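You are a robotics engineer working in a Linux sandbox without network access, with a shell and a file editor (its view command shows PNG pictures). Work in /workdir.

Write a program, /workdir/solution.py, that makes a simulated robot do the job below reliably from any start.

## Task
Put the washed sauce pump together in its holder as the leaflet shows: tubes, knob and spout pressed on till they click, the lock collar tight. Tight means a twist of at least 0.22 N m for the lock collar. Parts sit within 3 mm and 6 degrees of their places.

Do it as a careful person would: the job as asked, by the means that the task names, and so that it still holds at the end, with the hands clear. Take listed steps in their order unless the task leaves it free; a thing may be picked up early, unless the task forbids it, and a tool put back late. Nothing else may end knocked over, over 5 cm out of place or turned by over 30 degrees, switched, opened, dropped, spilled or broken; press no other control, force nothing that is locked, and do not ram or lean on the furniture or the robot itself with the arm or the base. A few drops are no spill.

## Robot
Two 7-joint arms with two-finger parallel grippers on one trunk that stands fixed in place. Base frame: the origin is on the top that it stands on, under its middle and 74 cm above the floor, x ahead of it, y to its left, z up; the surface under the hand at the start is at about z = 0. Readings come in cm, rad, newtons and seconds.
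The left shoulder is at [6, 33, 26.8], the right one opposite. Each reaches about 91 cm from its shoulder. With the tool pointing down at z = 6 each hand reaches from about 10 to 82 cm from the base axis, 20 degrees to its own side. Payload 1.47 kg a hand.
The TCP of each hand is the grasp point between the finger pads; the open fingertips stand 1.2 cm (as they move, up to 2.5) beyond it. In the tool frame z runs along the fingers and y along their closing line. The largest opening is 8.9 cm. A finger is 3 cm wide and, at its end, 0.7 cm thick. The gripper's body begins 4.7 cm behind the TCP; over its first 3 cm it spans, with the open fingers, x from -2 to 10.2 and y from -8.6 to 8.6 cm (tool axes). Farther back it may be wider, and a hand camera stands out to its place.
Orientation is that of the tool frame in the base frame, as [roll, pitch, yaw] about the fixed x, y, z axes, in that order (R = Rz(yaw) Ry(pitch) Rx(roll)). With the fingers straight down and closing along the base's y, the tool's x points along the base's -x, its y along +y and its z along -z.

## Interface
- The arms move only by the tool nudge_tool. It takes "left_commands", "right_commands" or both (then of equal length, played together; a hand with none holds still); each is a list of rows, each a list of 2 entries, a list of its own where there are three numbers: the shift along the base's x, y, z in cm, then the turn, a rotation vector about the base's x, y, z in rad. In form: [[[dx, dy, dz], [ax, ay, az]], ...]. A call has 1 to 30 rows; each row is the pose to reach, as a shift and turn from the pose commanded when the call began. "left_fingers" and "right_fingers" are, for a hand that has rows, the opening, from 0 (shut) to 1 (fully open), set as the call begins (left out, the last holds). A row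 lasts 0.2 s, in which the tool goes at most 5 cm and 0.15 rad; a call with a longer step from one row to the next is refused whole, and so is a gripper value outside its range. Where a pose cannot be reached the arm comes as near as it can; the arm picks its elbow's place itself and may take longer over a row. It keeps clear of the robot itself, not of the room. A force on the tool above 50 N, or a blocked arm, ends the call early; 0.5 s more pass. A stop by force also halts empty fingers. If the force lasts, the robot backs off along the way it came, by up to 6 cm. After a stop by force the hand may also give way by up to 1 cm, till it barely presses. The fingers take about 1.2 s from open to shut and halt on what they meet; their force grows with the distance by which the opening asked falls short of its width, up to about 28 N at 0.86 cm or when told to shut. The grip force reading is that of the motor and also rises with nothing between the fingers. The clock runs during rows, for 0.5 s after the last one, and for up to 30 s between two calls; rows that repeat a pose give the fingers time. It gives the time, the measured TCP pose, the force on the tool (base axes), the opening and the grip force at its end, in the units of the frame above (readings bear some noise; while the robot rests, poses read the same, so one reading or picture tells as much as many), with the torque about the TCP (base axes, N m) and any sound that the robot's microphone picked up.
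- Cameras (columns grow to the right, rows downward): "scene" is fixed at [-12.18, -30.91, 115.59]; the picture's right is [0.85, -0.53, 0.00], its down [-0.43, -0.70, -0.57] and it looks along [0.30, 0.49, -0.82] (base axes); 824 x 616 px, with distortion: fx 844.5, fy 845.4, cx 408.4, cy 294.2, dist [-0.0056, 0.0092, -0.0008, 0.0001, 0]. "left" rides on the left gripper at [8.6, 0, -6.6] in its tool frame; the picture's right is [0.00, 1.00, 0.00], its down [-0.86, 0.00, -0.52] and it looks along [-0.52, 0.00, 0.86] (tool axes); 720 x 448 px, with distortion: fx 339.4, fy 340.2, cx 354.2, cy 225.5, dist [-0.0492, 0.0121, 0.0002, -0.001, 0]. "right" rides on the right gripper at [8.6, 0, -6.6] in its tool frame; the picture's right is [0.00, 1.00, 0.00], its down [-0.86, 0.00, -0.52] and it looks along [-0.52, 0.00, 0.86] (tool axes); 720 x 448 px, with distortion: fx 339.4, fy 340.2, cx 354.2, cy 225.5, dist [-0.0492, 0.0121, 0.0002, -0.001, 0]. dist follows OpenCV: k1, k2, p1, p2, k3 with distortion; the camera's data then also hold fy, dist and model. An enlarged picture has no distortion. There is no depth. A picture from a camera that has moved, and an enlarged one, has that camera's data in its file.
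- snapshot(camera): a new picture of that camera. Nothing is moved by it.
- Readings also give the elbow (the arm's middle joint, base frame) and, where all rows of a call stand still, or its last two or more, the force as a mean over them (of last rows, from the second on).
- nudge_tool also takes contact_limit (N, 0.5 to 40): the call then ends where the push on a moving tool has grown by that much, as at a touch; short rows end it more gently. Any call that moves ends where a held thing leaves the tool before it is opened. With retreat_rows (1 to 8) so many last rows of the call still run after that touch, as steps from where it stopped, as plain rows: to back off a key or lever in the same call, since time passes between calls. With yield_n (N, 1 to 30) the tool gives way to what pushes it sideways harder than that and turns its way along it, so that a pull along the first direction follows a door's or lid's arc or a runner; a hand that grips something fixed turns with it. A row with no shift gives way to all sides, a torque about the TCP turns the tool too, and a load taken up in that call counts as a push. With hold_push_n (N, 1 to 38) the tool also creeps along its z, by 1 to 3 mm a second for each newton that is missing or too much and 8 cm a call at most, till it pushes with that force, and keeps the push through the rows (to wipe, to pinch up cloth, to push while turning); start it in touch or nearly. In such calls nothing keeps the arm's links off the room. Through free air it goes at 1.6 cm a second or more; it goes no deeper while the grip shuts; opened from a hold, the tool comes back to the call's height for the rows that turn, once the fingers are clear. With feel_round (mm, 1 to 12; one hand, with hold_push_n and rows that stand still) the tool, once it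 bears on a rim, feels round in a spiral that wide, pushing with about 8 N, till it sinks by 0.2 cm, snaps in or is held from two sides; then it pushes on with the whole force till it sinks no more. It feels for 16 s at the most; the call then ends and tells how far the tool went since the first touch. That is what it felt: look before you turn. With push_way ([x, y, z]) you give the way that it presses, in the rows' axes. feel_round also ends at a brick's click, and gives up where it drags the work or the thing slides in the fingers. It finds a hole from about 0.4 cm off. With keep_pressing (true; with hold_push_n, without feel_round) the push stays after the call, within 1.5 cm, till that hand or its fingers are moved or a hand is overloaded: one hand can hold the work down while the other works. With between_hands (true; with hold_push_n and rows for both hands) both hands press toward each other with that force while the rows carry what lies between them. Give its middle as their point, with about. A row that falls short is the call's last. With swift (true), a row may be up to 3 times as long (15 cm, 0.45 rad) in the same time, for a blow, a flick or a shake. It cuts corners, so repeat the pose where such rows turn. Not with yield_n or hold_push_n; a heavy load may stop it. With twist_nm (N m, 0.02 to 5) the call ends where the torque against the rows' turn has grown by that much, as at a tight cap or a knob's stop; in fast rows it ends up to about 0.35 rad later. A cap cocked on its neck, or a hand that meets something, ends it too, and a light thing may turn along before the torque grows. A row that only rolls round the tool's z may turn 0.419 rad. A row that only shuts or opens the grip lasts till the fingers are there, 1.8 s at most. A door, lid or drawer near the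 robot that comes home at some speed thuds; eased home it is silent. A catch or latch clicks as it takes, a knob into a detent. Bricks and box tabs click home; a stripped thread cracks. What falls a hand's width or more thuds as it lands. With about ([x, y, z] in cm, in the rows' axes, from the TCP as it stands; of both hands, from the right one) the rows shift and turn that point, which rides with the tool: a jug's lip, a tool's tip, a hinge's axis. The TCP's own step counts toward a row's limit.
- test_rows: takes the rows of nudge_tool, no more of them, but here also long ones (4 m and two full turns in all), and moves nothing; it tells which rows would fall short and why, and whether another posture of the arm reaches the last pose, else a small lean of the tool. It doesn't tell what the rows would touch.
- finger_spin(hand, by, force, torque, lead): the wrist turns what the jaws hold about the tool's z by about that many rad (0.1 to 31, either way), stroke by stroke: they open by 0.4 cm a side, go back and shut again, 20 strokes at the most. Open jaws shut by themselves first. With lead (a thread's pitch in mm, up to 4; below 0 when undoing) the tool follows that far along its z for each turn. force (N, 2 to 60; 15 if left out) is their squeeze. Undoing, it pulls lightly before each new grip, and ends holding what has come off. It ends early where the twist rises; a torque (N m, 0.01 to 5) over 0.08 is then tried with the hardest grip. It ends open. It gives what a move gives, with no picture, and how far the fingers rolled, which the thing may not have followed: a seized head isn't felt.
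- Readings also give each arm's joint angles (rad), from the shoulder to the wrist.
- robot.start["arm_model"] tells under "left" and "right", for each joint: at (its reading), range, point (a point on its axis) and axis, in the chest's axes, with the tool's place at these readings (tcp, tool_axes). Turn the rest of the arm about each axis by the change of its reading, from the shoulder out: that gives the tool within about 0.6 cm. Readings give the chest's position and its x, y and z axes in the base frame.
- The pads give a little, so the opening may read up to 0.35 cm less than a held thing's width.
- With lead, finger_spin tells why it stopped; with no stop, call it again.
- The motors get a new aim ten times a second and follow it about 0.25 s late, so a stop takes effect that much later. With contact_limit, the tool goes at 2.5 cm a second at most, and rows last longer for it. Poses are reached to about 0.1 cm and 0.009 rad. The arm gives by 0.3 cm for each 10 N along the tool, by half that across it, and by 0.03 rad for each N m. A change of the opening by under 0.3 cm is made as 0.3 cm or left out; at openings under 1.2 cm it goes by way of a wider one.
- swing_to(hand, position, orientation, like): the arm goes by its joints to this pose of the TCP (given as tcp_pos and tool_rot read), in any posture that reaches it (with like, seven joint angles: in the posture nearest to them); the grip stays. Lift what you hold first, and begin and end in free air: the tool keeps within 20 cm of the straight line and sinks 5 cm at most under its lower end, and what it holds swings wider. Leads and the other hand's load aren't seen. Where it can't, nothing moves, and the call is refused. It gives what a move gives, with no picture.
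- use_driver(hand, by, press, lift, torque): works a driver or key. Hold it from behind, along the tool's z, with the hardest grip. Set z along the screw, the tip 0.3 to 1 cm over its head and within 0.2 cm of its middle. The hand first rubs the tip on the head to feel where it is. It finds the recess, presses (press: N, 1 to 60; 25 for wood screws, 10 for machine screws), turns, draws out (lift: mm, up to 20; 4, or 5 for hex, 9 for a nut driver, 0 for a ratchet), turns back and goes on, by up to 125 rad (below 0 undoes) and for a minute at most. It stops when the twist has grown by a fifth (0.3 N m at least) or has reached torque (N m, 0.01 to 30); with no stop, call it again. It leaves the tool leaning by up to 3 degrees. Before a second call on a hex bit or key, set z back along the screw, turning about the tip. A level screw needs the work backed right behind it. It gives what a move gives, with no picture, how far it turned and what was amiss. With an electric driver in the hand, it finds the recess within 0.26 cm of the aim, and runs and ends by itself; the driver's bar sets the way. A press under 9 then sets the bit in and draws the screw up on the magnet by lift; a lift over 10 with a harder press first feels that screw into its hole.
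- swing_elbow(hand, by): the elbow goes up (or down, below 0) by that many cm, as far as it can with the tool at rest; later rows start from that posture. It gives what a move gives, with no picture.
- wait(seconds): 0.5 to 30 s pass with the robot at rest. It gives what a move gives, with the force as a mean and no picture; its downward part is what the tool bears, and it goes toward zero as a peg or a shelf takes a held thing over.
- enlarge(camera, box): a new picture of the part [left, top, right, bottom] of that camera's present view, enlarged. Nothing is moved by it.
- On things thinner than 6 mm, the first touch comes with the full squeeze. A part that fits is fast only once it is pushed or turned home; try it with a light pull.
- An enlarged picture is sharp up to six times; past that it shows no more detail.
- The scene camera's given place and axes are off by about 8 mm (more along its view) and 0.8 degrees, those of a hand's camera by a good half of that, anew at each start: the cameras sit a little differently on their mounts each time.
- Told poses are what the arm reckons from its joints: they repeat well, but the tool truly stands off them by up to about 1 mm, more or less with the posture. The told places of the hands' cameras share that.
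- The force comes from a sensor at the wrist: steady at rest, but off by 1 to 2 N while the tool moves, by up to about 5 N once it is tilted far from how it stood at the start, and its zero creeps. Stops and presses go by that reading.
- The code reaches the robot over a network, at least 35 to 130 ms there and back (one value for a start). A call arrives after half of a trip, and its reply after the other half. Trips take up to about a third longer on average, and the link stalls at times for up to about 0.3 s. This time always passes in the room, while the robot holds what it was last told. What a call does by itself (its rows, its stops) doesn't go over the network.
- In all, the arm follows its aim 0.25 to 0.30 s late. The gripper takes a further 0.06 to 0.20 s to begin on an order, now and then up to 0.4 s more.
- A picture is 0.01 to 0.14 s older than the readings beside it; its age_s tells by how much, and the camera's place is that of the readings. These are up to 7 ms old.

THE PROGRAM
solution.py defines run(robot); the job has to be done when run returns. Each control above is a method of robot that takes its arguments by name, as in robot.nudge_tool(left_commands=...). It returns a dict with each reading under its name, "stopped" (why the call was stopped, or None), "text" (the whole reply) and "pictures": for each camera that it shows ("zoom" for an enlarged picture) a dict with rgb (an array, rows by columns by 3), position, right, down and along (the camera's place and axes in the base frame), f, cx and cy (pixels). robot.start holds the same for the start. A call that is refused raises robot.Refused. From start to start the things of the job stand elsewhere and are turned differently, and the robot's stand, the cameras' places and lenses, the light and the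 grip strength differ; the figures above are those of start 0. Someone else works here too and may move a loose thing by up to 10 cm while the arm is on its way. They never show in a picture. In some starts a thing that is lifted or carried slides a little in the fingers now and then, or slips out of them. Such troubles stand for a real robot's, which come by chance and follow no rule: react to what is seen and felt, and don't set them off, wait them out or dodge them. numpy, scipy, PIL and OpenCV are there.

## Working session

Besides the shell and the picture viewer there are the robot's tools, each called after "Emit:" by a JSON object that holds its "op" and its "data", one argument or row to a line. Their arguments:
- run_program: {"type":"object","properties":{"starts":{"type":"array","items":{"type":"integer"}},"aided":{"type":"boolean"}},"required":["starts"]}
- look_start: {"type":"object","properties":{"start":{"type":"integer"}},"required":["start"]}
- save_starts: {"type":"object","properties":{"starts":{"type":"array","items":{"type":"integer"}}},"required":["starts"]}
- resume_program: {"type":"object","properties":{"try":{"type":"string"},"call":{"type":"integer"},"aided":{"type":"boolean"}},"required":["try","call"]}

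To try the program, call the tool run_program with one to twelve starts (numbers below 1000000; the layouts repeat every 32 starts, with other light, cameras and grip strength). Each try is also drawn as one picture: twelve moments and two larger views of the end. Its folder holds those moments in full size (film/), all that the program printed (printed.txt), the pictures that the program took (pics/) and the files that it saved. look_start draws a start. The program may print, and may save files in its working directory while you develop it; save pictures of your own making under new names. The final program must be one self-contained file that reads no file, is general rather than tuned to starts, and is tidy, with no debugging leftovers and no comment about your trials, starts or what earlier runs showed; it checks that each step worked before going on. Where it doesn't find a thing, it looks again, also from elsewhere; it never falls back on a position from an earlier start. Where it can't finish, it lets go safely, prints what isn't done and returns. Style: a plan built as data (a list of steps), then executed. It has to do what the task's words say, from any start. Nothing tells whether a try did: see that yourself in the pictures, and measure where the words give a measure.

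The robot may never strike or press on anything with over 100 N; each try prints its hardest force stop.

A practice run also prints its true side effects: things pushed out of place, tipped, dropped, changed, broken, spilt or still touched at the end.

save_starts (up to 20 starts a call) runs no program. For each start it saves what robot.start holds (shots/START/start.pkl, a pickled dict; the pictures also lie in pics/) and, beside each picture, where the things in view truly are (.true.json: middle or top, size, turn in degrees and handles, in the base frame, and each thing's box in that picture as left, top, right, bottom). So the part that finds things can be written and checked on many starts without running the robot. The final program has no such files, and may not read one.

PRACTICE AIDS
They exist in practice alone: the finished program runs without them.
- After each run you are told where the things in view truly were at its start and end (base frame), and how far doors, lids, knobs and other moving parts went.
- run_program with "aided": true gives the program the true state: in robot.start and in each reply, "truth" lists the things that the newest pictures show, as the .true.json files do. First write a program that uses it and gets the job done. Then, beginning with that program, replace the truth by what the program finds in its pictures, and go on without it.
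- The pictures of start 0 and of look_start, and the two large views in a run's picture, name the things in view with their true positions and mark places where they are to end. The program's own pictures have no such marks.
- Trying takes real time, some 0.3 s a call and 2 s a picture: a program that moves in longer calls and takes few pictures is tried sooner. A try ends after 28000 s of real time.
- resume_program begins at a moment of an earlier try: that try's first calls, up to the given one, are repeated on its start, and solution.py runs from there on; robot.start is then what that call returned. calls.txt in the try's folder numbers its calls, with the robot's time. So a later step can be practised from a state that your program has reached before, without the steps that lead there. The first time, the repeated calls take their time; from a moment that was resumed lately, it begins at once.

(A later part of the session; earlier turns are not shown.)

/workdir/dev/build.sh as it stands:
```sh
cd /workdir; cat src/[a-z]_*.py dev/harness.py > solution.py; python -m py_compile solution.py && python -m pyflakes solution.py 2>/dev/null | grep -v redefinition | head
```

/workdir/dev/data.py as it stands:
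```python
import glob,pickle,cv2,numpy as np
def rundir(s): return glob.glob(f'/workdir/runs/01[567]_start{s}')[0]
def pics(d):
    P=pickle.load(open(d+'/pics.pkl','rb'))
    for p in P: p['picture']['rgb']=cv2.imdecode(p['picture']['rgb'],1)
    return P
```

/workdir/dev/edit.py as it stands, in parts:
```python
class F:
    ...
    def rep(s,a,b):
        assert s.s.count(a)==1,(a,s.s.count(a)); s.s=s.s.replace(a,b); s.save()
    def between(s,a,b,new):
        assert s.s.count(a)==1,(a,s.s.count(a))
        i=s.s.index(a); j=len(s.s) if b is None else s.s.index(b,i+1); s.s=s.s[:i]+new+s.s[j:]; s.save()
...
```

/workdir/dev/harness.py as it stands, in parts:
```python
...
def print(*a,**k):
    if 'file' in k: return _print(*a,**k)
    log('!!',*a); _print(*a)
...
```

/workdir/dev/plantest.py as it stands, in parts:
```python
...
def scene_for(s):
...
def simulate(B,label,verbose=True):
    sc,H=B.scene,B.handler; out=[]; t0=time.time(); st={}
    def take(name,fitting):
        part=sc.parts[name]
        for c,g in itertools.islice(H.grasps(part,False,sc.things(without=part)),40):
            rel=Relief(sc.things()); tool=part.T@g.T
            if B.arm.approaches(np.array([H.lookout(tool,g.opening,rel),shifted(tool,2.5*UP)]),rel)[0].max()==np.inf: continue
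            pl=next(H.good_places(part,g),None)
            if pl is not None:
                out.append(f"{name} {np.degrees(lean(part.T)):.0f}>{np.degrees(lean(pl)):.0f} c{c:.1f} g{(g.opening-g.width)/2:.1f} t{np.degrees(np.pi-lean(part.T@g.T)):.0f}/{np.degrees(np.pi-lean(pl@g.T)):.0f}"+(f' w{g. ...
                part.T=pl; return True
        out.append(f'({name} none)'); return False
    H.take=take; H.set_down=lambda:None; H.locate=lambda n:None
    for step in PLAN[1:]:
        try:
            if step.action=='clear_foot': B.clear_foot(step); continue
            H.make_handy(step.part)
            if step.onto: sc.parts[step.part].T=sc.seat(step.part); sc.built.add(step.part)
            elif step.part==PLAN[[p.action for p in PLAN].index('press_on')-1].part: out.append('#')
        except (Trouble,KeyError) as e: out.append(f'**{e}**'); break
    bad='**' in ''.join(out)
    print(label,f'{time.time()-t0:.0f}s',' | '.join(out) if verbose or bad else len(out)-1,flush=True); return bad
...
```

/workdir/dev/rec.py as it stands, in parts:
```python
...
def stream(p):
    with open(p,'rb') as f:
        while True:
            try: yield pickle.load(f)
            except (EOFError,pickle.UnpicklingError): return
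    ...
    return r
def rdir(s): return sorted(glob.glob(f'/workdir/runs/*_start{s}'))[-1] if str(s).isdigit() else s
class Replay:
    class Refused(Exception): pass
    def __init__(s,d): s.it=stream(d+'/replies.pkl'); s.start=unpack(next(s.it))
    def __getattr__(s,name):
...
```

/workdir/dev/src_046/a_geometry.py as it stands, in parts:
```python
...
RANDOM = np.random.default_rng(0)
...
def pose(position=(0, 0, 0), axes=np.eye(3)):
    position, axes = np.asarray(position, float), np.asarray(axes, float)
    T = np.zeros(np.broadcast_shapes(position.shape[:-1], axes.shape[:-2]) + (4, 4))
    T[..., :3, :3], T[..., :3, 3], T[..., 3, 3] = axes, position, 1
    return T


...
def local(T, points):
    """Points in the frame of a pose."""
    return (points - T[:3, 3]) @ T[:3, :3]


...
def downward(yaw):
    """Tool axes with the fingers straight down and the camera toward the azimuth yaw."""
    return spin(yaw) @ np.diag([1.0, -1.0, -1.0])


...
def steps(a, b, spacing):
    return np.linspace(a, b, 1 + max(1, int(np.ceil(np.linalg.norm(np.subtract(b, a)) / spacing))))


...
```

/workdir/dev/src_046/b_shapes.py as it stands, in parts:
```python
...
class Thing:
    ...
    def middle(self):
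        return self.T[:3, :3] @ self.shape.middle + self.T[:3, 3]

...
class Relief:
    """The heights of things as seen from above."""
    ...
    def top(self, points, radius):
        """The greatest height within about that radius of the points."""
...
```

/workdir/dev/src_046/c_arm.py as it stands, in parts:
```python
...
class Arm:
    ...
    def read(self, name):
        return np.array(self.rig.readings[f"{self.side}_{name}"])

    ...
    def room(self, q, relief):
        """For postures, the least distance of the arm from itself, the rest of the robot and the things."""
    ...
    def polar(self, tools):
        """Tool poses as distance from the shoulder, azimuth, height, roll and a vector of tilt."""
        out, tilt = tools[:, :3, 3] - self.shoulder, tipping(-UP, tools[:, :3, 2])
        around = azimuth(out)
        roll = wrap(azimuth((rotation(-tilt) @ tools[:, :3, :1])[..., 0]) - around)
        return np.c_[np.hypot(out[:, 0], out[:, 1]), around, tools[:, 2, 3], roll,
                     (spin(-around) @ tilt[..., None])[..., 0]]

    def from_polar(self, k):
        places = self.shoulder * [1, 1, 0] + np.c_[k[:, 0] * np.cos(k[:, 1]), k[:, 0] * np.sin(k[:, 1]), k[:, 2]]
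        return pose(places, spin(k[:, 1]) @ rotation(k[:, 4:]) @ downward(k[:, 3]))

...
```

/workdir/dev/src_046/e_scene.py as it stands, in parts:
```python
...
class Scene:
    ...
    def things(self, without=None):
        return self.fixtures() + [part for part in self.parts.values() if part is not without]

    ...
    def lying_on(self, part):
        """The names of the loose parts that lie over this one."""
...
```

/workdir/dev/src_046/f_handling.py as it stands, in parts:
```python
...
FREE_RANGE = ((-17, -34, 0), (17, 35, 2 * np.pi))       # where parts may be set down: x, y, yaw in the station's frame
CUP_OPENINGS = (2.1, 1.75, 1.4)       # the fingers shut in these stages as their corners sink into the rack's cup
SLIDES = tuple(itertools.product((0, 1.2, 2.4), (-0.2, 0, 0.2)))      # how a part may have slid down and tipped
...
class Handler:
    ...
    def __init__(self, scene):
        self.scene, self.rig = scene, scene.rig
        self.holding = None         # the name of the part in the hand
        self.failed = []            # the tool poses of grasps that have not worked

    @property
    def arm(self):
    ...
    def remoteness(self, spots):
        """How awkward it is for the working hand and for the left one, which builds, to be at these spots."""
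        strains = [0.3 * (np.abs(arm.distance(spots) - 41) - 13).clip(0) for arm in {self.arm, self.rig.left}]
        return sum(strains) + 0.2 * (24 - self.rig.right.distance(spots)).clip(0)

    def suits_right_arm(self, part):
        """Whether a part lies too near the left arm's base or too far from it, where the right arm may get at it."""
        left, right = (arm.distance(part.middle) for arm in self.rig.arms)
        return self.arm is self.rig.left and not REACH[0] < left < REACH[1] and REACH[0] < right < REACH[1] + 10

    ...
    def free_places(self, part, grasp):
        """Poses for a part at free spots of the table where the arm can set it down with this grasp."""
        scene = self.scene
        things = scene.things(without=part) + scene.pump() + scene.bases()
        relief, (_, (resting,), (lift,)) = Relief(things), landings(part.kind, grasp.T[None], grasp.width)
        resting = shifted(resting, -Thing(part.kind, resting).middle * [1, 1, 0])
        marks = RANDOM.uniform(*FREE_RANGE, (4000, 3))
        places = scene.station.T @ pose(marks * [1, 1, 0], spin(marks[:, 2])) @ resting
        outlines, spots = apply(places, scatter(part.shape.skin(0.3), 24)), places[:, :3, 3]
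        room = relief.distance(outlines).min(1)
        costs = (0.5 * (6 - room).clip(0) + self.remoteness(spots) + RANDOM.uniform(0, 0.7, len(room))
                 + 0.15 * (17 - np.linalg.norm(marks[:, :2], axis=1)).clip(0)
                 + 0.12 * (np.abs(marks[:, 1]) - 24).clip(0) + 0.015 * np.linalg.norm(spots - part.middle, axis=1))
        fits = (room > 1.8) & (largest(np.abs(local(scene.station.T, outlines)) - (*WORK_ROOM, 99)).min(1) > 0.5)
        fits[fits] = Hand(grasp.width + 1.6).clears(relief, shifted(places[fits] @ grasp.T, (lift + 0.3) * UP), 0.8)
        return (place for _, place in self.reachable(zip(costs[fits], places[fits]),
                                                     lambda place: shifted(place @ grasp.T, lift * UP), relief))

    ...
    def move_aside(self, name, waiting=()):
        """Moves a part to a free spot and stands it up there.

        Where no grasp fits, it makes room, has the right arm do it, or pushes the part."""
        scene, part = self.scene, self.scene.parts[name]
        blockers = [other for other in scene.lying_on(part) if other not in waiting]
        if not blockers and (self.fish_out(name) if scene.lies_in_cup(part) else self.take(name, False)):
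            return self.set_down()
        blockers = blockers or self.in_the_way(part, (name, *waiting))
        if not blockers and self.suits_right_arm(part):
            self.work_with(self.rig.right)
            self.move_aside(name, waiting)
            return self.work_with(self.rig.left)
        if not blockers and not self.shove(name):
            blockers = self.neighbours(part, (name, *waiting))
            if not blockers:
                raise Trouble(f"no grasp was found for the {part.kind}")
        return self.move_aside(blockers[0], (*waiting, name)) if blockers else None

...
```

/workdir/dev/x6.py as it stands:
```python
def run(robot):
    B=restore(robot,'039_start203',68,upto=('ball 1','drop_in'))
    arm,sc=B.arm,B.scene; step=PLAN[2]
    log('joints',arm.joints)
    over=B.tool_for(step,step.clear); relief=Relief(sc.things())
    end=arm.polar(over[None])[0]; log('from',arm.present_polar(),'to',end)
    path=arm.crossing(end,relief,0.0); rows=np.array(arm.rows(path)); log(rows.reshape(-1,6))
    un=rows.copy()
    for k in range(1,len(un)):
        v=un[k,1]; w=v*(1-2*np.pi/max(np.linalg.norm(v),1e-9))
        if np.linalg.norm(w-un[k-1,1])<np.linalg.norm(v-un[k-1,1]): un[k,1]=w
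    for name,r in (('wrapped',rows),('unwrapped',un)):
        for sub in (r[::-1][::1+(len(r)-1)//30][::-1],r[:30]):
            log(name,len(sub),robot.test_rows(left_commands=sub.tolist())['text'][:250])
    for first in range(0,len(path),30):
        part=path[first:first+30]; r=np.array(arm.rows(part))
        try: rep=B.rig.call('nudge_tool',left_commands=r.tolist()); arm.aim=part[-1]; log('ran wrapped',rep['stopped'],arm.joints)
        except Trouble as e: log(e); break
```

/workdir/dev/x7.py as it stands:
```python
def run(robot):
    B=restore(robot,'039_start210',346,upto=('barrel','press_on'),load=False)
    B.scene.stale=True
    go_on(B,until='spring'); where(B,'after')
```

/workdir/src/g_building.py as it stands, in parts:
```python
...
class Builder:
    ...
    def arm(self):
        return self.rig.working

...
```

```bash
cd /workdir; cat > dev/placetest.py <<'EOF'
"""placetest.py A B: where the planner sets parts down on the saved layouts"""
__n=__name__; __name__='x'; exec(open('/workdir/dev/plantest.py').read()); __name__=__n
import io,contextlib
for s in range(int(sys.argv[1]),int(sys.argv[2])):
    B=scene_for(s); H=B.handler; gp=H.good_places; out=[]
    def good(part,g):
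        for pl in gp(part,g):
            a=local(B.scene.station.T,part.middle); b=local(B.scene.station.T,pl[:3,3]); rel=Relief(B.scene.things(without=part))
            k=B.arm.polar(pose([part.middle,pl[:3,3]],downward(0.)))
            arc=B.arm.from_polar(k[0]+np.linspace(0,1,40)[:,None]*(k[1]-k[0]))[:,:3,3]
            out.append(f'{part.kind} {a[0]:.0f},{a[1]:.0f}>{b[0]:.0f},{b[1]:.0f} h{rel.top(arc,5.0).max():.0f}'); yield pl
    H.good_places=good
    with contextlib.redirect_stdout(io.StringIO()) as o: bad=simulate(B,s)
    print(s,B.scene.station.T[:2,3].round(),'; '.join(out),o.getvalue() if bad else '',flush=True)
EOF
ls dev/found | grep -v drop | tr '\n' ' '; head -20 dev/vis.py; (time python dev/placetest.py 128 144 > /tmp/old1.txt) 2>&1 | grep real & python dev/placetest.py 144 160 > /tmp/old2.txt; wait; cat /tmp/old1.txt /tmp/old2.txt
```

```text
128.pkl 129.pkl 130.pkl 131.pkl 132.pkl 133.pkl 134.pkl 135.pkl 136.pkl 137.pkl 138.pkl 139.pkl 140.pkl 141.pkl 142.pkl 143.pkl 144.pkl 145.pkl 146.pkl 147.pkl 148.pkl 149.pkl 150.pkl 151.pkl 152.pkl 153.pkl 154.pkl 155.pkl 156.pkl 157.pkl 158.pkl 159.pkl import sys,time,copy,json; sys.path.insert(0,'/workdir/dev')
from data import *; from montage import montage; import lib
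S=lib.load(); globals().update({k:v for k,v in vars(S).items() if not k.startswith('__')})
np.set_printoptions(precision=2,suppress=True,linewidth=170)
NAMES={'valve ball':'ball','return spring':'spring','plunger':'plunger','pump cover':'cover','portion ring':'ring','outlet tube':'tube','lock collar':'collar','red knob':'knob','swivel spout':'spout','pump barrel':'barrel','valve foot':'foot','sauce pump leaflet':'leaflet'}
def readpic(f):
    p=json.load(open(f[:-4]+'.json')); p=dict(p.get('camera',p)) if isinstance(p.get('camera'),dict) else p; p['rgb']=cv2.imread(f)[...,::-1].copy(); return p
class FakeRobot:
    def __init__(s,d):
        s.start=pickle.load(open(d+'/start.pkl','rb'))
        if 'pictures' not in s.start: s.start['pictures']={n:readpic(f'{d}/pics/000_{n}.png') for n in('scene','left','right')}
    def snapshot(s,camera): return dict(pictures={camera:s.start['pictures'][camera]})
def overlay(v,things,others=(),scale=1,box=None):
    im=cv2.resize(v.image[...,::-1].copy(),None,fx=scale,fy=scale,interpolation=cv2.INTER_CUBIC)
    for t in things:
        pl=apply(t.T,v.outline(t,[o for o in (*things,*others) if o is not t])[0]); u,w,_=v.pixels(local(v.camera,pl))
        for a,b in zip(u,w): cv2.circle(im,(int(((a+.5)*scale-.5)*16),int(((b+.5)*scale-.5)*16)),14,(255,0,255),-1,cv2.LINE_AA,4)
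    return im if box is None else im[box[1]*scale:box[3]*scale,box[0]*scale:box[2]*scale]
def truths(P):
    out=[]
real	4m46.608s
128 [30. 32.] barrel -12,27>-13,34 h1; ring -8,-14>-13,-26 h3; ring -21,-20>8,-21 h3; spout -0,-6>3,-19 h20 
129 [30. 36.] cover -12,3>13,-25 h4; barrel -3,26>-16,34 h1; ring -11,-18>2,-23 h1; spout 16,6>-7,-27 h3; spout 0,-6>8,-15 h20 
130 [25.  7.] spring 8,5>12,-18 h3; cover 17,2>13,33 h13; barrel -5,25>-10,-12 h4; collar -11,6>6,-17 h10; ring 6,-11>10,-10 h2; knob -2,-12>-5,-18 h10; spout -10,-21>-19,-18 h3; spout -0,-6>-8,-17 h15 
131 [30. 32.] cover 10,4>14,-23 h1; barrel 12,28>2,-31 h13; collar -10,3>-11,-32 h5; ring -20,-20>12,-11 h5; spout 0,-6>4,-17 h20 
132 [30. 36.] cover 12,-3>-1,-24 h1; barrel -8,31>-15,31 h1; ring -9,1>10,-13 h4; knob -15,4>8,-31 h4; spout -20,-14>-13,-26 h0; spout 0,-6>8,-15 h20 
133 [30.  1.] cover 16,5>6,35 h13; barrel -14,21>-15,5 h0; spring 7,9>-9,-20 h4; ring -17,-29>-10,-10 h5; spout -0,-6>-5,-18 h20 
134 [30. 32.] cover 12,-9>-11,-29 h3; barrel 3,22>4,-25 h3; plunger -13,3>15,-13 h4; ring 6,2>17,-31 h10; spout 10,-20>15,-24 h0; spout 0,-6>0,-20 h20 
135 [30.  1.] cover 11,-3>-17,-13 h4; barrel 10,25>-6,-20 h13; barrel -2,-23>-9,-20 h0; collar -5,-11>14,-12 h3; spout 0,-6>-5,-17 h20 
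136 [30. 31.] cover 7,-12>6,-19 h2; barrel 9,24>-16,28 h2; collar -11,-13>-15,-22 h0; ring -10,-0>16,-28 h4; ring 8,-11>12,-12 h1; spout 0,-6>5,-17 h20 
137 [30. 32.] cover 11,-4>16,-29 h1; barrel -8,4>-12,-25 h4; spring -12,20>-15,28 h0; collar -20,-17>15,-12 h10; ring -6,-6>8,-21 h4; spout 0,-6>-2,-21 h20 
138 [30.  2.] cover 5,10>-17,5 h4; barrel -8,2>-11,-7 h2; barrel -15,-10>-15,-8 h1; spring -6,19>13,-12 h10; spout -0,-6>-11,-13 h15 
139 [30.  1.] cover -2,27>-17,-15 h10; barrel -13,24>1,-17 h4; spout 21,-28>-13,-0 h10; spout -0,-6>-10,-11 h20 
140 [30.  1.] cover -17,7>-13,5 h0; barrel 19,28>15,35 h2; plunger -14,18>-15,-19 h3; plunger -10,-21>-17,-7 h3; ring 8,-34>-8,-20 h3; spout 0,-6>-13,-8 h20 
141 [30.  1.] spring 4,-8>-7,-16 h4; cover 23,32>-0,-21 h20; barrel -16,11>-15,6 h0; ring -6,9>-15,-14 h4; spout -0,-6>-7,-15 h20 
142 [30. 31.] barrel 3,11>-15,-24 h4; plunger -6,5>-19,33 h5; plunger -14,33>-16,27 h0; ring -11,-14>14,-30 h3; knob -14,12>-9,34 h1; spout 0,-6>9,-15 h20 
143 [30. 32.] barrel 6,1>0,-27 h4; tube 14,16>14,-12 h3; cover 17,6>-17,30 h2; plunger -5,6>11,36 h4; plunger 16,34>11,35 h0; spring -13,-3>-12,-25 h2; spout 0,-6>-1,-19 h20 
144 [30.  2.] cover -1,12>-8,-21 h4; barrel 2,32>-14,2 h2; barrel -13,7>-14,5 h0; ring -17,-7>-12,-4 h3; spout 10,0>3,-17 h2; spout -0,-6>-5,-17 h15 
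145 [30.  2.] plunger -6,-3>-9,-16 h4; barrel 2,11>6,-17 h4; cover -16,5>-15,7 h0; ring -2,-12>-3,-18 h10; knob 10,2>11,-11 h1; spout -20,-5>-13,-6 h12; spout -0,-6>-11,-13 h15 
146 [30.  2.] cover 8,5>-4,-19 h4; barrel 4,25>4,35 h2; spring -6,26>14,35 h10; ring -5,-11>-13,-13 h3; knob -18,-8>-16,-8 h12; spout -0,-6>-12,-12 h15 
147 [30.  2.] cover 13,-0>4,-16 h3; barrel 1,34>7,35 h0; plunger 24,26>-17,4 h19; ring -14,12>-16,-15 h10; spout -0,-6>-10,-12 h15 
148 [30.  2.] plunger 7,-9>-6,-18 h3; cover 9,-17>-15,-13 h10; barrel 9,33>12,35 h1; ring 10,-19>11,-12 h0; ring 4,-16>3,-17 h0; spout 0,-6>-12,-12 h15 
149 [25.  6.] cover 14,5>2,-25 h3; barrel 16,33>-7,-13 h13; spring 1,20>16,35 h11; ring -13,-2>13,-11 h12; spout 0,-6>7,-17 h15 
150 [25.  6.] barrel 7,32>-16,-20 h13; spring -10,15>10,-19 h10; collar -20,13>8,35 h2; ring 8,-0>14,-9 h10; knob -13,1>0,-24 h12; barrel -16,-20>-16,-21 h0; spout -16,-9>-10,-12 h12; spout -0,-6>2,-18 h15 
151 [30. 31.] barrel 5,7>10,-25 h4; cover -8,20>-11,-25 h10; collar -11,9>-16,28 h1; ring -13,-7>-3,-19 h10; ring -1,10>13,-14 h4; spout 1,-28>1,-27 h0; spout 0,-6>5,-17 h20 
152 [30.  1.] barrel 12,2>-7,-17 h10; spring -6,33>10,34 h1; spout 0,-6>-6,-16 h20 
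153 [30.  2.] plunger 10,9>17,35 h13; barrel 7,9>7,34 h13; spout -13,3>-14,6 h1; spout 0,-6>-11,-13 h15 
154 [30.  1.] cover 12,6>-16,-14 h4; barrel -15,11>12,-12 h4; barrel 13,-17>-17,5 h10; ring -7,6>12,-13 h4; spout 0,-6>-6,-17 h20 
155 [30. 32.] barrel -15,14>-16,28 h0; ring -23,-20>-13,-26 h0; knob -12,-15>15,-27 h3; spout -0,-6>2,-18 h20 Traceback (most recent call last):
  File "/tmp/_sol.py", line 809, in call
    reply = getattr(self.robot, name)(**arguments)
            ~~~~~~~^^^^^^^^^^^^^^^^^^
AttributeError: 'FakeRobot' object has no attribute 'nudge_tool'

During handling of the above exception, another exception occurred:

Traceback (most recent call last):
  File "/workdir/dev/placetest.py", line 13, in <module>
    with contextlib.redirect_stdout(io.StringIO()) as o: bad=simulate(B,s)
                                                             ~~~~~~~~^^^^^
  File "<string>", line 27, in simulate
  File "/tmp/_sol.py", line 1947, in make_handy
    self.move_aside(name)
    ~~~~~~~~~~~~~~~^^^^^^
  File "/tmp/_sol.py", line 1915, in move_aside
    if not blockers and (self.fish_out(name) if scene.lies_in_cup(part) else self.take(name, False)):
                         ~~~~~~~~~~~~~^^^^^^
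  File "/tmp/_sol.py", line 1839, in fish_out
    if not self.go_over_cup(ball):
           ~~~~~~~~~~~~~~~~^^^^^^
  File "/tmp/_sol.py", line 1820, in go_over_cup
    if arm.go(shifted(tool, 4 * UP), relief, [shifted(tool, -1.5 * UP)], 0.0, 4.0):
       ~~~~~~^^^^^^^^^^^^^^^^^^^^^^^^^^^^^^^^^^^^^^^^^^^^^^^^^^^^^^^^^^^^^^^^^^^^^
  File "/tmp/_sol.py", line 759, in go
    self.fingers(opening)
    ~~~~~~~~~~~~^^^^^^^^^
  File "/tmp/_sol.py", line 706, in fingers
    self.run([self.aim], width)
    ~~~~~~~~^^^^^^^^^^^^^^^^^^^
  File "/tmp/_sol.py", line 684, in run
    reply = self.rig.call("nudge_tool", **{f"{self.side}_commands": self.rows(part)}, **options)
  File "/tmp/_sol.py", line 810, in call
    except self.robot.Refused as refusal:
           ^^^^^^^^^^^^^^^^^^
AttributeError: 'FakeRobot' object has no attribute 'Refused'
```

```bash
cd /workdir; cat > /tmp/ed.py <<'EOF'
import sys; sys.path.insert(0,'/workdir/dev')
from edit import F
f=F('f_handling.py')
f.rep('''        costs = (0.5 * (6 - room).clip(0) + self.remoteness(spots) + RANDOM.uniform(0, 0.7, len(room))
                 + 0.15 * (17 - np.linalg.norm(marks[:, :2], axis=1)).clip(0)
                 + 0.12 * (np.abs(marks[:, 1]) - 24).clip(0) + 0.015 * np.linalg.norm(spots - part.middle, axis=1))
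''','''        costs = (0.5 * (6 - room).clip(0) + 0.15 * (17 - np.linalg.norm(marks[:, :2], axis=1)).clip(0)
                 + self.remoteness(spots) + self.exposure(part, spots) + RANDOM.uniform(0, 0.7, len(room)))
''')
f.rep('''    def suits_right_arm(self, part):
''','''    def exposure(self, part, spots):
        """How risky it is to carry a part to these spots: far, over tall things, or to the rim of the job's room."""
        arm, places = self.arm, local(self.scene.station.T, spots)[:, :2]
        start, ends = arm.polar(pose(part.middle[None], downward(0.0))), arm.polar(pose(spots, downward(0.0)))
        ways = np.array([arm.from_polar(start + share * (ends - start))[:, :3, 3] for share in steps(0, 1, 0.08)])
        return (0.015 * np.linalg.norm(spots - part.middle, axis=1)
                + 0.12 * Relief(self.scene.things(without=part)).top(ways, 5.0).max(0)
                + sum(cost * (places @ way - bound).clip(0) for way, bound, cost in RIMS))

    def suits_right_arm(self, part):
''')
f.rep('''CUP_OPENINGS = (''','''# Toward the table's edge, the leaflet and the other job: the way, how far it is safe, and the cost of each cm beyond.
RIMS = (((0, 1), 22, 0.45), ((1, 0), 9, 0.15), ((0, -1), 24, 0.12))
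CUP_OPENINGS = (''')
EOF
python /tmp/ed.py; awk 'length>120' src/*.py; sed -i 's/for step in PLAN\[1:\]:/for step in PLAN[1:-1]:/; s/H.take=take;/H.take=take; H.fish_out=lambda n:sc.parts[n].__setattr__("T",pose((20,sc.station.T[1,3]-30,0))) or True;/' dev/plantest.py; (time python dev/placetest.py 128 144 > /tmp/new1.txt) 2>&1 | grep real & python dev/placetest.py 144 160 > /tmp/new2.txt; wait; cat /tmp/new1.txt /tmp/new2.txt
```

```text
real	5m59.208s
128 [30. 32.] barrel -12,27>9,-23 h11; ring -8,-14>-13,-26 h3; ring -21,-20>-9,-23 h1; spout 16,-28>10,-32 h0 
129 [30. 36.] cover -12,3>13,-25 h4; barrel -3,26>-6,-29 h3; ring -11,-18>2,-23 h1; spout 16,6>10,-11 h1 
130 [25.  7.] spring 8,5>10,-19 h3; cover 17,2>2,-30 h5; barrel -5,25>-10,-13 h4; collar -11,6>15,-24 h5; ring 6,-11>8,-11 h1; knob -2,-12>14,-16 h5; spout -10,-21>-18,-21 h0 
131 [30. 32.] cover 10,4>13,-16 h1; barrel 12,28>-8,-30 h13; collar -10,3>9,-31 h5; ring -20,-20>5,-15 h5; spout -5,-20>-3,-19 h0 
132 [30. 36.] cover 12,-3>-0,-24 h1; barrel -8,31>10,-13 h11; ring -9,1>-10,-28 h4; knob -15,4>-15,-33 h4; spout -20,-14>10,-33 h1 
133 [30.  1.] cover 16,5>-15,6 h4; barrel -14,21>-11,-21 h4; spring 7,9>14,8 h3; barrel -11,-21>-12,-20 h0; barrel -12,-20>-12,-20 h0; barrel -12,-20>-11,-21 h0; barrel -11,-21>-12,-20 h0; barrel -12,-20>-12,-21 h0; barrel -12,-21>-11,-20 h0 133 42s cover 1>0 c3.2 g1.0 t39/40 w6.26 | barrel 87>0 c2.7 g1.0 t27/60 | spring 90>0 c3.8 g0.9 t30/60 | (ring 2 none) | barrel 0>0 c0.2 g1.0 t0/0 | (ring 2 none) | barrel 0>0 c0.2 g1.0 t0/0 | (ring 2 none) | barrel 0>0 c0.2 g1.0 t0/0 | (ring 2 none) | barrel 0>0 c0.2 g1.0 t0/0 | (ring 2 none) | barrel 0>0 c0.2 g1.0 t0/0 | (ring 2 none) | barrel 0>0 c0.2 g1.0 t0/0 | **the ring could not be laid ready**

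134 [30. 32.] cover 12,-9>-13,-25 h3; barrel 3,22>4,-22 h3; plunger -13,3>12,-12 h4; ring 6,2>7,-31 h10; spout 10,-20>15,-24 h10 
135 [30.  1.] cover 11,-3>-17,-13 h4; barrel 10,25>-6,-20 h13; barrel -2,-23>-9,-20 h0; collar -5,-11>-2,-18 h8 
136 [30. 31.] cover 7,-12>6,-20 h2; barrel 9,24>-15,-25 h13; collar -11,-13>-7,-20 h0; ring -10,-0>-17,25 h2; ring 8,-11>9,-12 h1 
137 [30. 32.] cover 11,-4>15,-26 h1; barrel -8,4>-9,-27 h4; spring -12,20>-15,22 h0; collar -20,-17>6,-20 h10; ring -6,-6>16,-12 h4 
138 [30.  2.] cover 5,10>-15,-9 h4; barrel -8,2>-9,-19 h3; barrel -10,-24>-11,-23 h0; spring -6,19>-14,6 h1 
139 [30.  1.] cover -2,27>-0,-19 h4; barrel -13,24>-15,-10 h3; spout 21,-28>10,-13 h7 
140 [30.  1.] cover -17,7>-13,4 h0; barrel 19,28>-17,-8 h13; plunger -14,18>-6,-18 h4; plunger -11,-20>-8,-19 h0; ring 8,-34>-17,-20 h1; spout 1,-20>4,-17 h0 
141 [30.  1.] spring 4,-8>-3,-17 h4; cover 23,32>-17,-14 h15; barrel -16,11>-14,5 h0; ring -6,9>5,-17 h4 
142 [30. 31.] barrel 3,11>-13,-30 h4; plunger -6,5>-2,-32 h4; plunger 3,-32>0,-32 h0; ring -11,-14>4,-16 h2; knob -14,12>11,-32 h4 
143 [30. 32.] barrel 6,1>1,-25 h4; tube 14,16>14,-16 h3; cover 17,6>-16,26 h2; plunger -5,6>-11,-24 h4; plunger -13,-28>-15,-25 h3; plunger -11,-28>-9,-27 h3; spring -13,-3>9,-32 h10; spout 11,-24>15,-25 h0 
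144 [30.  2.] cover -1,12>-8,-21 h4; barrel 2,32>-14,3 h2; barrel -13,8>-16,7 h0; ring -17,-7>-12,-4 h3; spout 10,0>3,-17 h2 
145 [30.  2.] plunger -6,-3>-9,-17 h4; barrel 2,11>9,-14 h4; cover -16,5>-16,4 h0; ring -2,-12>-11,-10 h1; knob 10,2>1,-18 h10; spout -20,-5>-17,-19 h12 
146 [30.  2.] cover 8,5>-3,-21 h4; barrel 4,25>3,-15 h3; spring -6,26>-16,-17 h4; ring -5,-11>-11,-12 h2; knob -18,-8>-16,-9 h12; spout 12,-13>14,-10 h1 
147 [30.  2.] cover 13,-0>0,-18 h3; barrel 1,34>-16,-13 h4; plunger 24,26>-17,4 h19; ring -14,12>9,-12 h5 
148 [30.  2.] plunger 7,-9>-5,-16 h3; cover 9,-17>-16,-17 h10; barrel 9,33>-13,11 h2; ring 10,-19>12,-12 h0; ring 4,-16>4,-17 h0 
149 [25.  6.] cover 14,5>4,-25 h3; barrel 16,33>-4,-15 h13; spring 1,20>-12,-10 h12; ring -13,-2>13,-11 h12; spout -1,-21>-11,-25 h10 
150 [25.  6.] barrel 7,32>-15,-23 h13; spring -10,15>8,-12 h4; collar -20,13>9,-21 h12; ring 8,-0>-1,-26 h5; knob -13,1>-10,3 h2; spout -16,-9>5,-28 h12 
151 [30. 31.] barrel 5,7>13,-21 h4; cover -8,20>-13,-26 h10; collar -11,9>-17,25 h1; ring -13,-7>-4,-33 h10; ring -1,10>12,-12 h4; spout 1,-28>-2,-25 h0 
152 [30.  1.] barrel 12,2>-8,-19 h10; spring -6,33>-16,-3 h3 
153 [30.  2.] plunger 10,9>-17,-10 h4; barrel 7,9>-16,12 h4; spout -13,3>-2,-26 h3 
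154 [30.  1.] cover 12,6>-15,-13 h4; barrel -15,11>-14,4 h0; barrel -13,9>-17,8 h0; ring -7,6>12,-12 h4 
155 [30. 32.] barrel -15,14>-15,-26 h4; ring -23,-20>9,-24 h10; knob -12,-15>-7,-22 h1 
156 [30.  2.] barrel -13,19>-3,-20 h10; spring -8,33>-17,-10 h4 
157 [30. 31.] cover 5,-16>9,-27 h1; barrel -13,25>12,-14 h11; knob -20,-19>-14,-24 h0; spout 3,9>-5,-18 h4 
158 [30.  1.] barrel -6,24>-5,-19 h5; ring 8,2>-14,-3 h4 
159 [30.  1.] plunger 10,6>-4,-20 h3; cover 12,-1>-17,-17 h10; barrel -1,22>-17,8 h3; ring -19,-0>13,-11 h12; knob -7,7>-13,0 h10; spout 1,-12>5,-20 h0 
```

```bash
cd /workdir; cat > /tmp/ed.py <<'EOF'
import sys; sys.path.insert(0,'/workdir/dev')
from edit import F
f=F('f_handling.py')
f.between('''    def exposure(self, part, spots):''','''    def suits_right_arm''','''    def exposure(self, part, spots):
        """How risky it is to carry a part to these spots: far, over tall things, or to the rim of the job's room."""
        arm, places = self.arm, local(self.scene.station.T, spots)[:, :2]
        start, ends = arm.polar(pose(part.middle[None], downward(0.0))), arm.polar(pose(spots, downward(0.0)))
        ways = np.array([arm.from_polar(start + share * (ends - start))[:, :3, 3] for share in steps(0, 1, 0.08)])
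        return (0.015 * np.linalg.norm(spots - part.middle, axis=1)
                + 0.2 * Relief(self.scene.things(without=part)).top(ways, 5.0).max(0)
                + sum(cost * (places @ way - bound).clip(0) for way, bound, cost in RIMS))

''')
f.rep('(((0, 1), 22, 0.45), ((1, 0), 9, 0.15), ((0, -1), 24, 0.12))','(((0, 1), 25, 0.55), ((1, 0), 9, 0.15), ((0, -1), 24, 0.12))')
f.rep('''                 + self.remoteness(spots) + self.exposure(part, spots) + RANDOM.uniform(0, 0.7, len(room)))
''','''                 + sum(0.5 * (20 - np.linalg.norm(spots - spared, axis=1)).clip(0) for spared in self.spared)
                 + self.remoteness(spots) + self.exposure(part, spots) + RANDOM.uniform(0, 0.7, len(room)))
''')
f.rep('''        self.failed = []            # the tool poses of grasps that have not worked
''','''        self.failed = []            # the tool poses of grasps that have not worked
        self.spared = []            # where the parts lie for which room is being made
''')
f.rep('''        blockers = [other for other in scene.lying_on(part) if other not in waiting]
''','''        self.spared = [scene.parts[other].middle for other in waiting if other in scene.parts]
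        blockers = [other for other in scene.lying_on(part) if other not in waiting]
''')
EOF
python /tmp/ed.py; awk 'length>120' src/*.py; (time python dev/placetest.py 128 144 > /tmp/new1.txt) 2>&1 | grep real & python dev/placetest.py 144 160 > /tmp/new2.txt; wait; cat /tmp/new1.txt /tmp/new2.txt
```

```text
real	4m52.095s
128 [30. 32.] barrel -12,27>-16,26 h1; ring -8,-14>-13,-26 h3; ring -21,-20>8,-21 h3 
129 [30. 36.] cover -12,3>11,-25 h4; barrel -3,26>-7,-30 h3; ring -11,-18>-0,-22 h1; spout 16,6>11,-12 h1 
130 [25.  7.] spring 8,5>10,-18 h3; cover 17,2>3,-30 h5; barrel -5,25>-9,-13 h4; collar -11,6>16,-18 h5; ring 6,-11>9,-11 h1; knob -2,-12>5,-16 h10; spout -10,-21>-15,-22 h0 
131 [30. 32.] cover 10,4>13,-25 h1; barrel 12,28>-3,-28 h13; collar -10,3>9,-13 h4; ring -20,-20>-12,-32 h12; spout -5,-20>-8,-17 h0 
132 [30. 36.] cover 12,-3>-2,-24 h1; barrel -8,31>-17,26 h1; ring -9,1>10,-14 h4; knob -15,4>-14,-29 h2; spout -20,-14>7,-22 h2 
133 [30.  1.] cover 16,5>-13,-20 h3; barrel -14,21>-16,12 h0; spring 7,9>-10,1 h4; ring -17,-29>-4,-24 h1 
134 [30. 32.] cover 12,-9>-13,-27 h3; barrel 3,22>3,-27 h3; plunger -13,3>14,-12 h4; ring 6,2>12,-32 h10; spout 10,-20>15,-25 h0 
135 [30.  1.] cover 11,-3>-17,-16 h3; barrel 10,25>-3,-20 h13; barrel 1,-24>-3,-21 h0; collar -5,-11>-11,-9 h2 
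136 [30. 31.] cover 7,-12>5,-21 h2; barrel 9,24>-17,25 h2; collar -11,-13>-15,-24 h0; ring -10,-0>-8,-19 h2; ring 8,-11>12,-12 h0 
137 [30. 32.] cover 11,-4>-11,-28 h3; barrel -8,4>11,-24 h4; spring -12,20>-15,25 h0; collar -20,-17>13,-33 h3; ring -6,-6>4,-17 h4 
138 [30.  2.] cover 5,10>-16,-19 h4; barrel -8,2>-16,-8 h2; barrel -13,-4>-16,7 h0; spring -6,19>-14,-4 h2 
139 [30.  1.] cover -2,27>-16,-13 h10; barrel -13,24>0,-20 h4; spout 21,-28>7,-14 h7 
140 [30.  1.] cover -17,7>-15,6 h0; barrel 19,28>-14,-21 h13; plunger -14,18>10,-18 h4; plunger 7,-22>5,-15 h3; ring 8,-34>-14,-6 h10; spout 1,-20>-5,-19 h1 
141 [30.  1.] spring 4,-8>-3,-19 h4; cover 23,32>-15,-15 h15; barrel -16,11>-17,6 h0; ring -6,9>4,-18 h4 
142 [30. 31.] barrel 3,11>-13,-26 h4; plunger -6,5>-1,-32 h4; plunger 4,-33>0,-32 h0; ring -11,-14>4,-16 h2; knob -14,12>-16,25 h0 
143 [30. 32.] barrel 6,1>-1,-28 h4; tube 14,16>2,-19 h3; cover 17,6>-17,28 h2; plunger -5,6>12,-18 h4; plunger 14,-13>11,-17 h3; spring -13,-3>-12,-24 h2 
144 [30.  2.] cover -1,12>-8,-21 h4; barrel 2,32>-14,3 h2; barrel -13,8>-16,7 h0; ring -17,-7>-12,-4 h3; spout 10,0>3,-17 h2 
145 [30.  2.] plunger -6,-3>-9,-17 h4; barrel 2,11>9,-14 h4; cover -16,5>-16,4 h0; ring -2,-12>-11,-10 h1; knob 10,2>1,-18 h10; spout -20,-5>-17,-19 h12 
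146 [30.  2.] cover 8,5>-3,-21 h4; barrel 4,25>3,-15 h3; spring -6,26>-16,-17 h4; ring -5,-11>-11,-12 h2; knob -18,-8>-16,-9 h12; spout 12,-13>14,-10 h1 
147 [30.  2.] cover 13,-0>0,-18 h3; barrel 1,34>-16,-13 h4; plunger 24,26>-17,4 h19; ring -14,12>-14,10 h1 
148 [30.  2.] plunger 7,-9>-5,-16 h3; cover 9,-17>-16,-17 h10; barrel 9,33>-13,11 h2; ring 10,-19>12,-12 h0; ring 4,-16>4,-17 h0 
149 [25.  6.] cover 14,5>4,-25 h3; barrel 16,33>-4,-15 h13; spring 1,20>-12,-10 h12; ring -13,-2>13,-11 h12; spout -1,-21>-11,-25 h10 
150 [25.  6.] barrel 7,32>-15,-23 h13; spring -10,15>8,-12 h4; collar -20,13>9,-21 h12; ring 8,-0>-1,-26 h5; knob -13,1>-10,3 h2; spout -16,-9>5,-28 h12 
151 [30. 31.] barrel 5,7>13,-21 h4; cover -8,20>-17,30 h1; collar -11,9>-11,-23 h10; ring -13,-7>-14,-33 h2; ring -1,10>12,-12 h4; spout 1,-28>1,-25 h0 
152 [30.  1.] barrel 12,2>-8,-19 h10; spring -6,33>-16,-3 h3 
153 [30.  2.] plunger 10,9>-17,-10 h4; barrel 7,9>-16,12 h4; spout -13,3>-2,-26 h3 
154 [30.  1.] cover 12,6>-15,-13 h4; barrel -15,11>-14,4 h0; barrel -13,9>-17,8 h0; ring -7,6>12,-12 h4 
155 [30. 32.] barrel -15,14>-16,25 h0; ring -23,-20>-11,-25 h0; knob -12,-15>9,-24 h1 
156 [30.  2.] barrel -13,19>-3,-20 h10; spring -8,33>-17,-10 h4 
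157 [30. 31.] cover 5,-16>9,-27 h1; barrel -13,25>-17,23 h1; knob -20,-19>-14,-24 h0; spout 3,9>11,-16 h2 
158 [30.  1.] barrel -6,24>-5,-19 h5; ring 8,2>-14,-3 h4 
159 [30.  1.] plunger 10,6>-4,-20 h3; cover 12,-1>-17,-17 h4; barrel -1,22>-17,8 h3; ring -19,-0>13,-11 h12; knob -7,7>-13,0 h10; spout 1,-12>5,-20 h0 
```

```bash
cd /workdir; for d in runs/039_start203 runs/039_start210 runs/031_start197 runs/042_start203 runs/043_start210; do echo $d; cat $d/printed.txt | cut -c1-150 | head -14; done; python - <<'EOF'
import sys; sys.path.insert(0,'/workdir/dev')
from rec import *
for d in ('039_start203','039_start210'):
    R=list(stream('/workdir/runs/'+d+'/replies.pkl')); last=None
    for n,r in enumerate(R[1:],1):
        for t in (r[1].get('truth') or [] if isinstance(r[1],dict) else []):
            if 'barrel' in t['name'] and (last is None or np.linalg.norm(np.subtract(t['centre'],last))>1.5): last=t['centre']; print(d,n,t['centre'],t['yaw'],t['tilt'])
EOF
```

```text
runs/039_start203
lay ready (spout): the spout is not where it was
the pump is put together
runs/039_start210
lay ready (cover): the cover left the fingers
press on (barrel): the barrel left the fingers
press on (barrel): no grasp was found for the barrel
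press on (barrel): no grasp was found for the barrel
press on (barrel): no grasp was found for the barrel
press on (barrel): no grasp was found for the barrel
press on (barrel): no grasp was found for the barrel
press on (barrel): no grasp was found for the barrel
press on (barrel): no grasp was found for the barrel
not done: press on (barrel), press on (tube), drop in (spring), slide on (plunger), slide on (cover), screw on (collar), slide on (ring 1), slide on (
runs/031_start197
lay ready (ring 2): no free place was found for the ring
lay ready (ring 2): no free place was found for the ring
lay ready (ring 2): no free place was found for the ring
lay ready (ring 2): no free place was found for the ring
lay ready (ring 2): no free place was found for the ring
lay ready (ring 2): no free place was found for the ring
lay ready (ring 2): no free place was found for the ring
lay ready (ring 2): no free place was found for the ring
withdraw: no free place was found for the ring
not done: lay ready (ring 2), lay ready (knob), lay ready (spout), press on (barrel), press on (tube), drop in (spring), slide on (plunger), slide on 
runs/042_start203
runs/043_start210
press on (barrel): the barrel could not be laid ready
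press on (barrel): the barrel could not be laid ready
press on (barrel): the barrel could not be laid ready
press on (barrel): the barrel could not be laid ready
press on (barrel): the barrel could not be laid ready
press on (barrel): the barrel could not be laid ready
press on (barrel): the barrel could not be laid ready
press on (barrel): the barrel could not be laid ready
left ['barrel', 'tube', 'spring', 'plunger', 'cover', 'collar', 'ring 1', 'ring 2', 'knob', 'spout', 'spout']
039_start203 1 [16.7, 25.1, 2.1] 160.0 87
039_start203 143 [16.9, 25.0, 4.6] 159.0 87
039_start203 146 [28.9, 14.8, 32.3] 125.0 45
039_start203 147 [26.1, -3.7, 32.2] -83.0 45
039_start203 149 [32.9, -15.3, 6.5] -93.0 0
039_start203 153 [32.7, -15.4, 5.0] -94.0 1
039_start203 246 [32.8, -15.4, 7.5] -94.0 1
039_start203 248 [30.0, 4.9, 12.1] 87.0 1
039_start203 251 [30.0, 3.3, 11.9] 87.0 1
039_start203 253 [30.0, 3.4, 10.3] 87.0 1
039_start203 255 [30.0, 3.4, 8.6] 87.0 1
039_start210 1 [33.7, 26.9, 2.8] -52.0 87
039_start210 220 [33.7, 26.8, 5.3] -50.0 87
039_start210 222 [35.2, 36.0, 6.4] 77.0 1
039_start210 286 [35.3, 36.1, 32.5] 77.0 0
039_start210 287 [42.9, 4.0, 3.1] -98.0 102
039_start210 288 [47.9, 3.9, 2.1] -11.0 87
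```

```bash
cd /workdir; bash dev/build.sh
```

```text
(no output)
```

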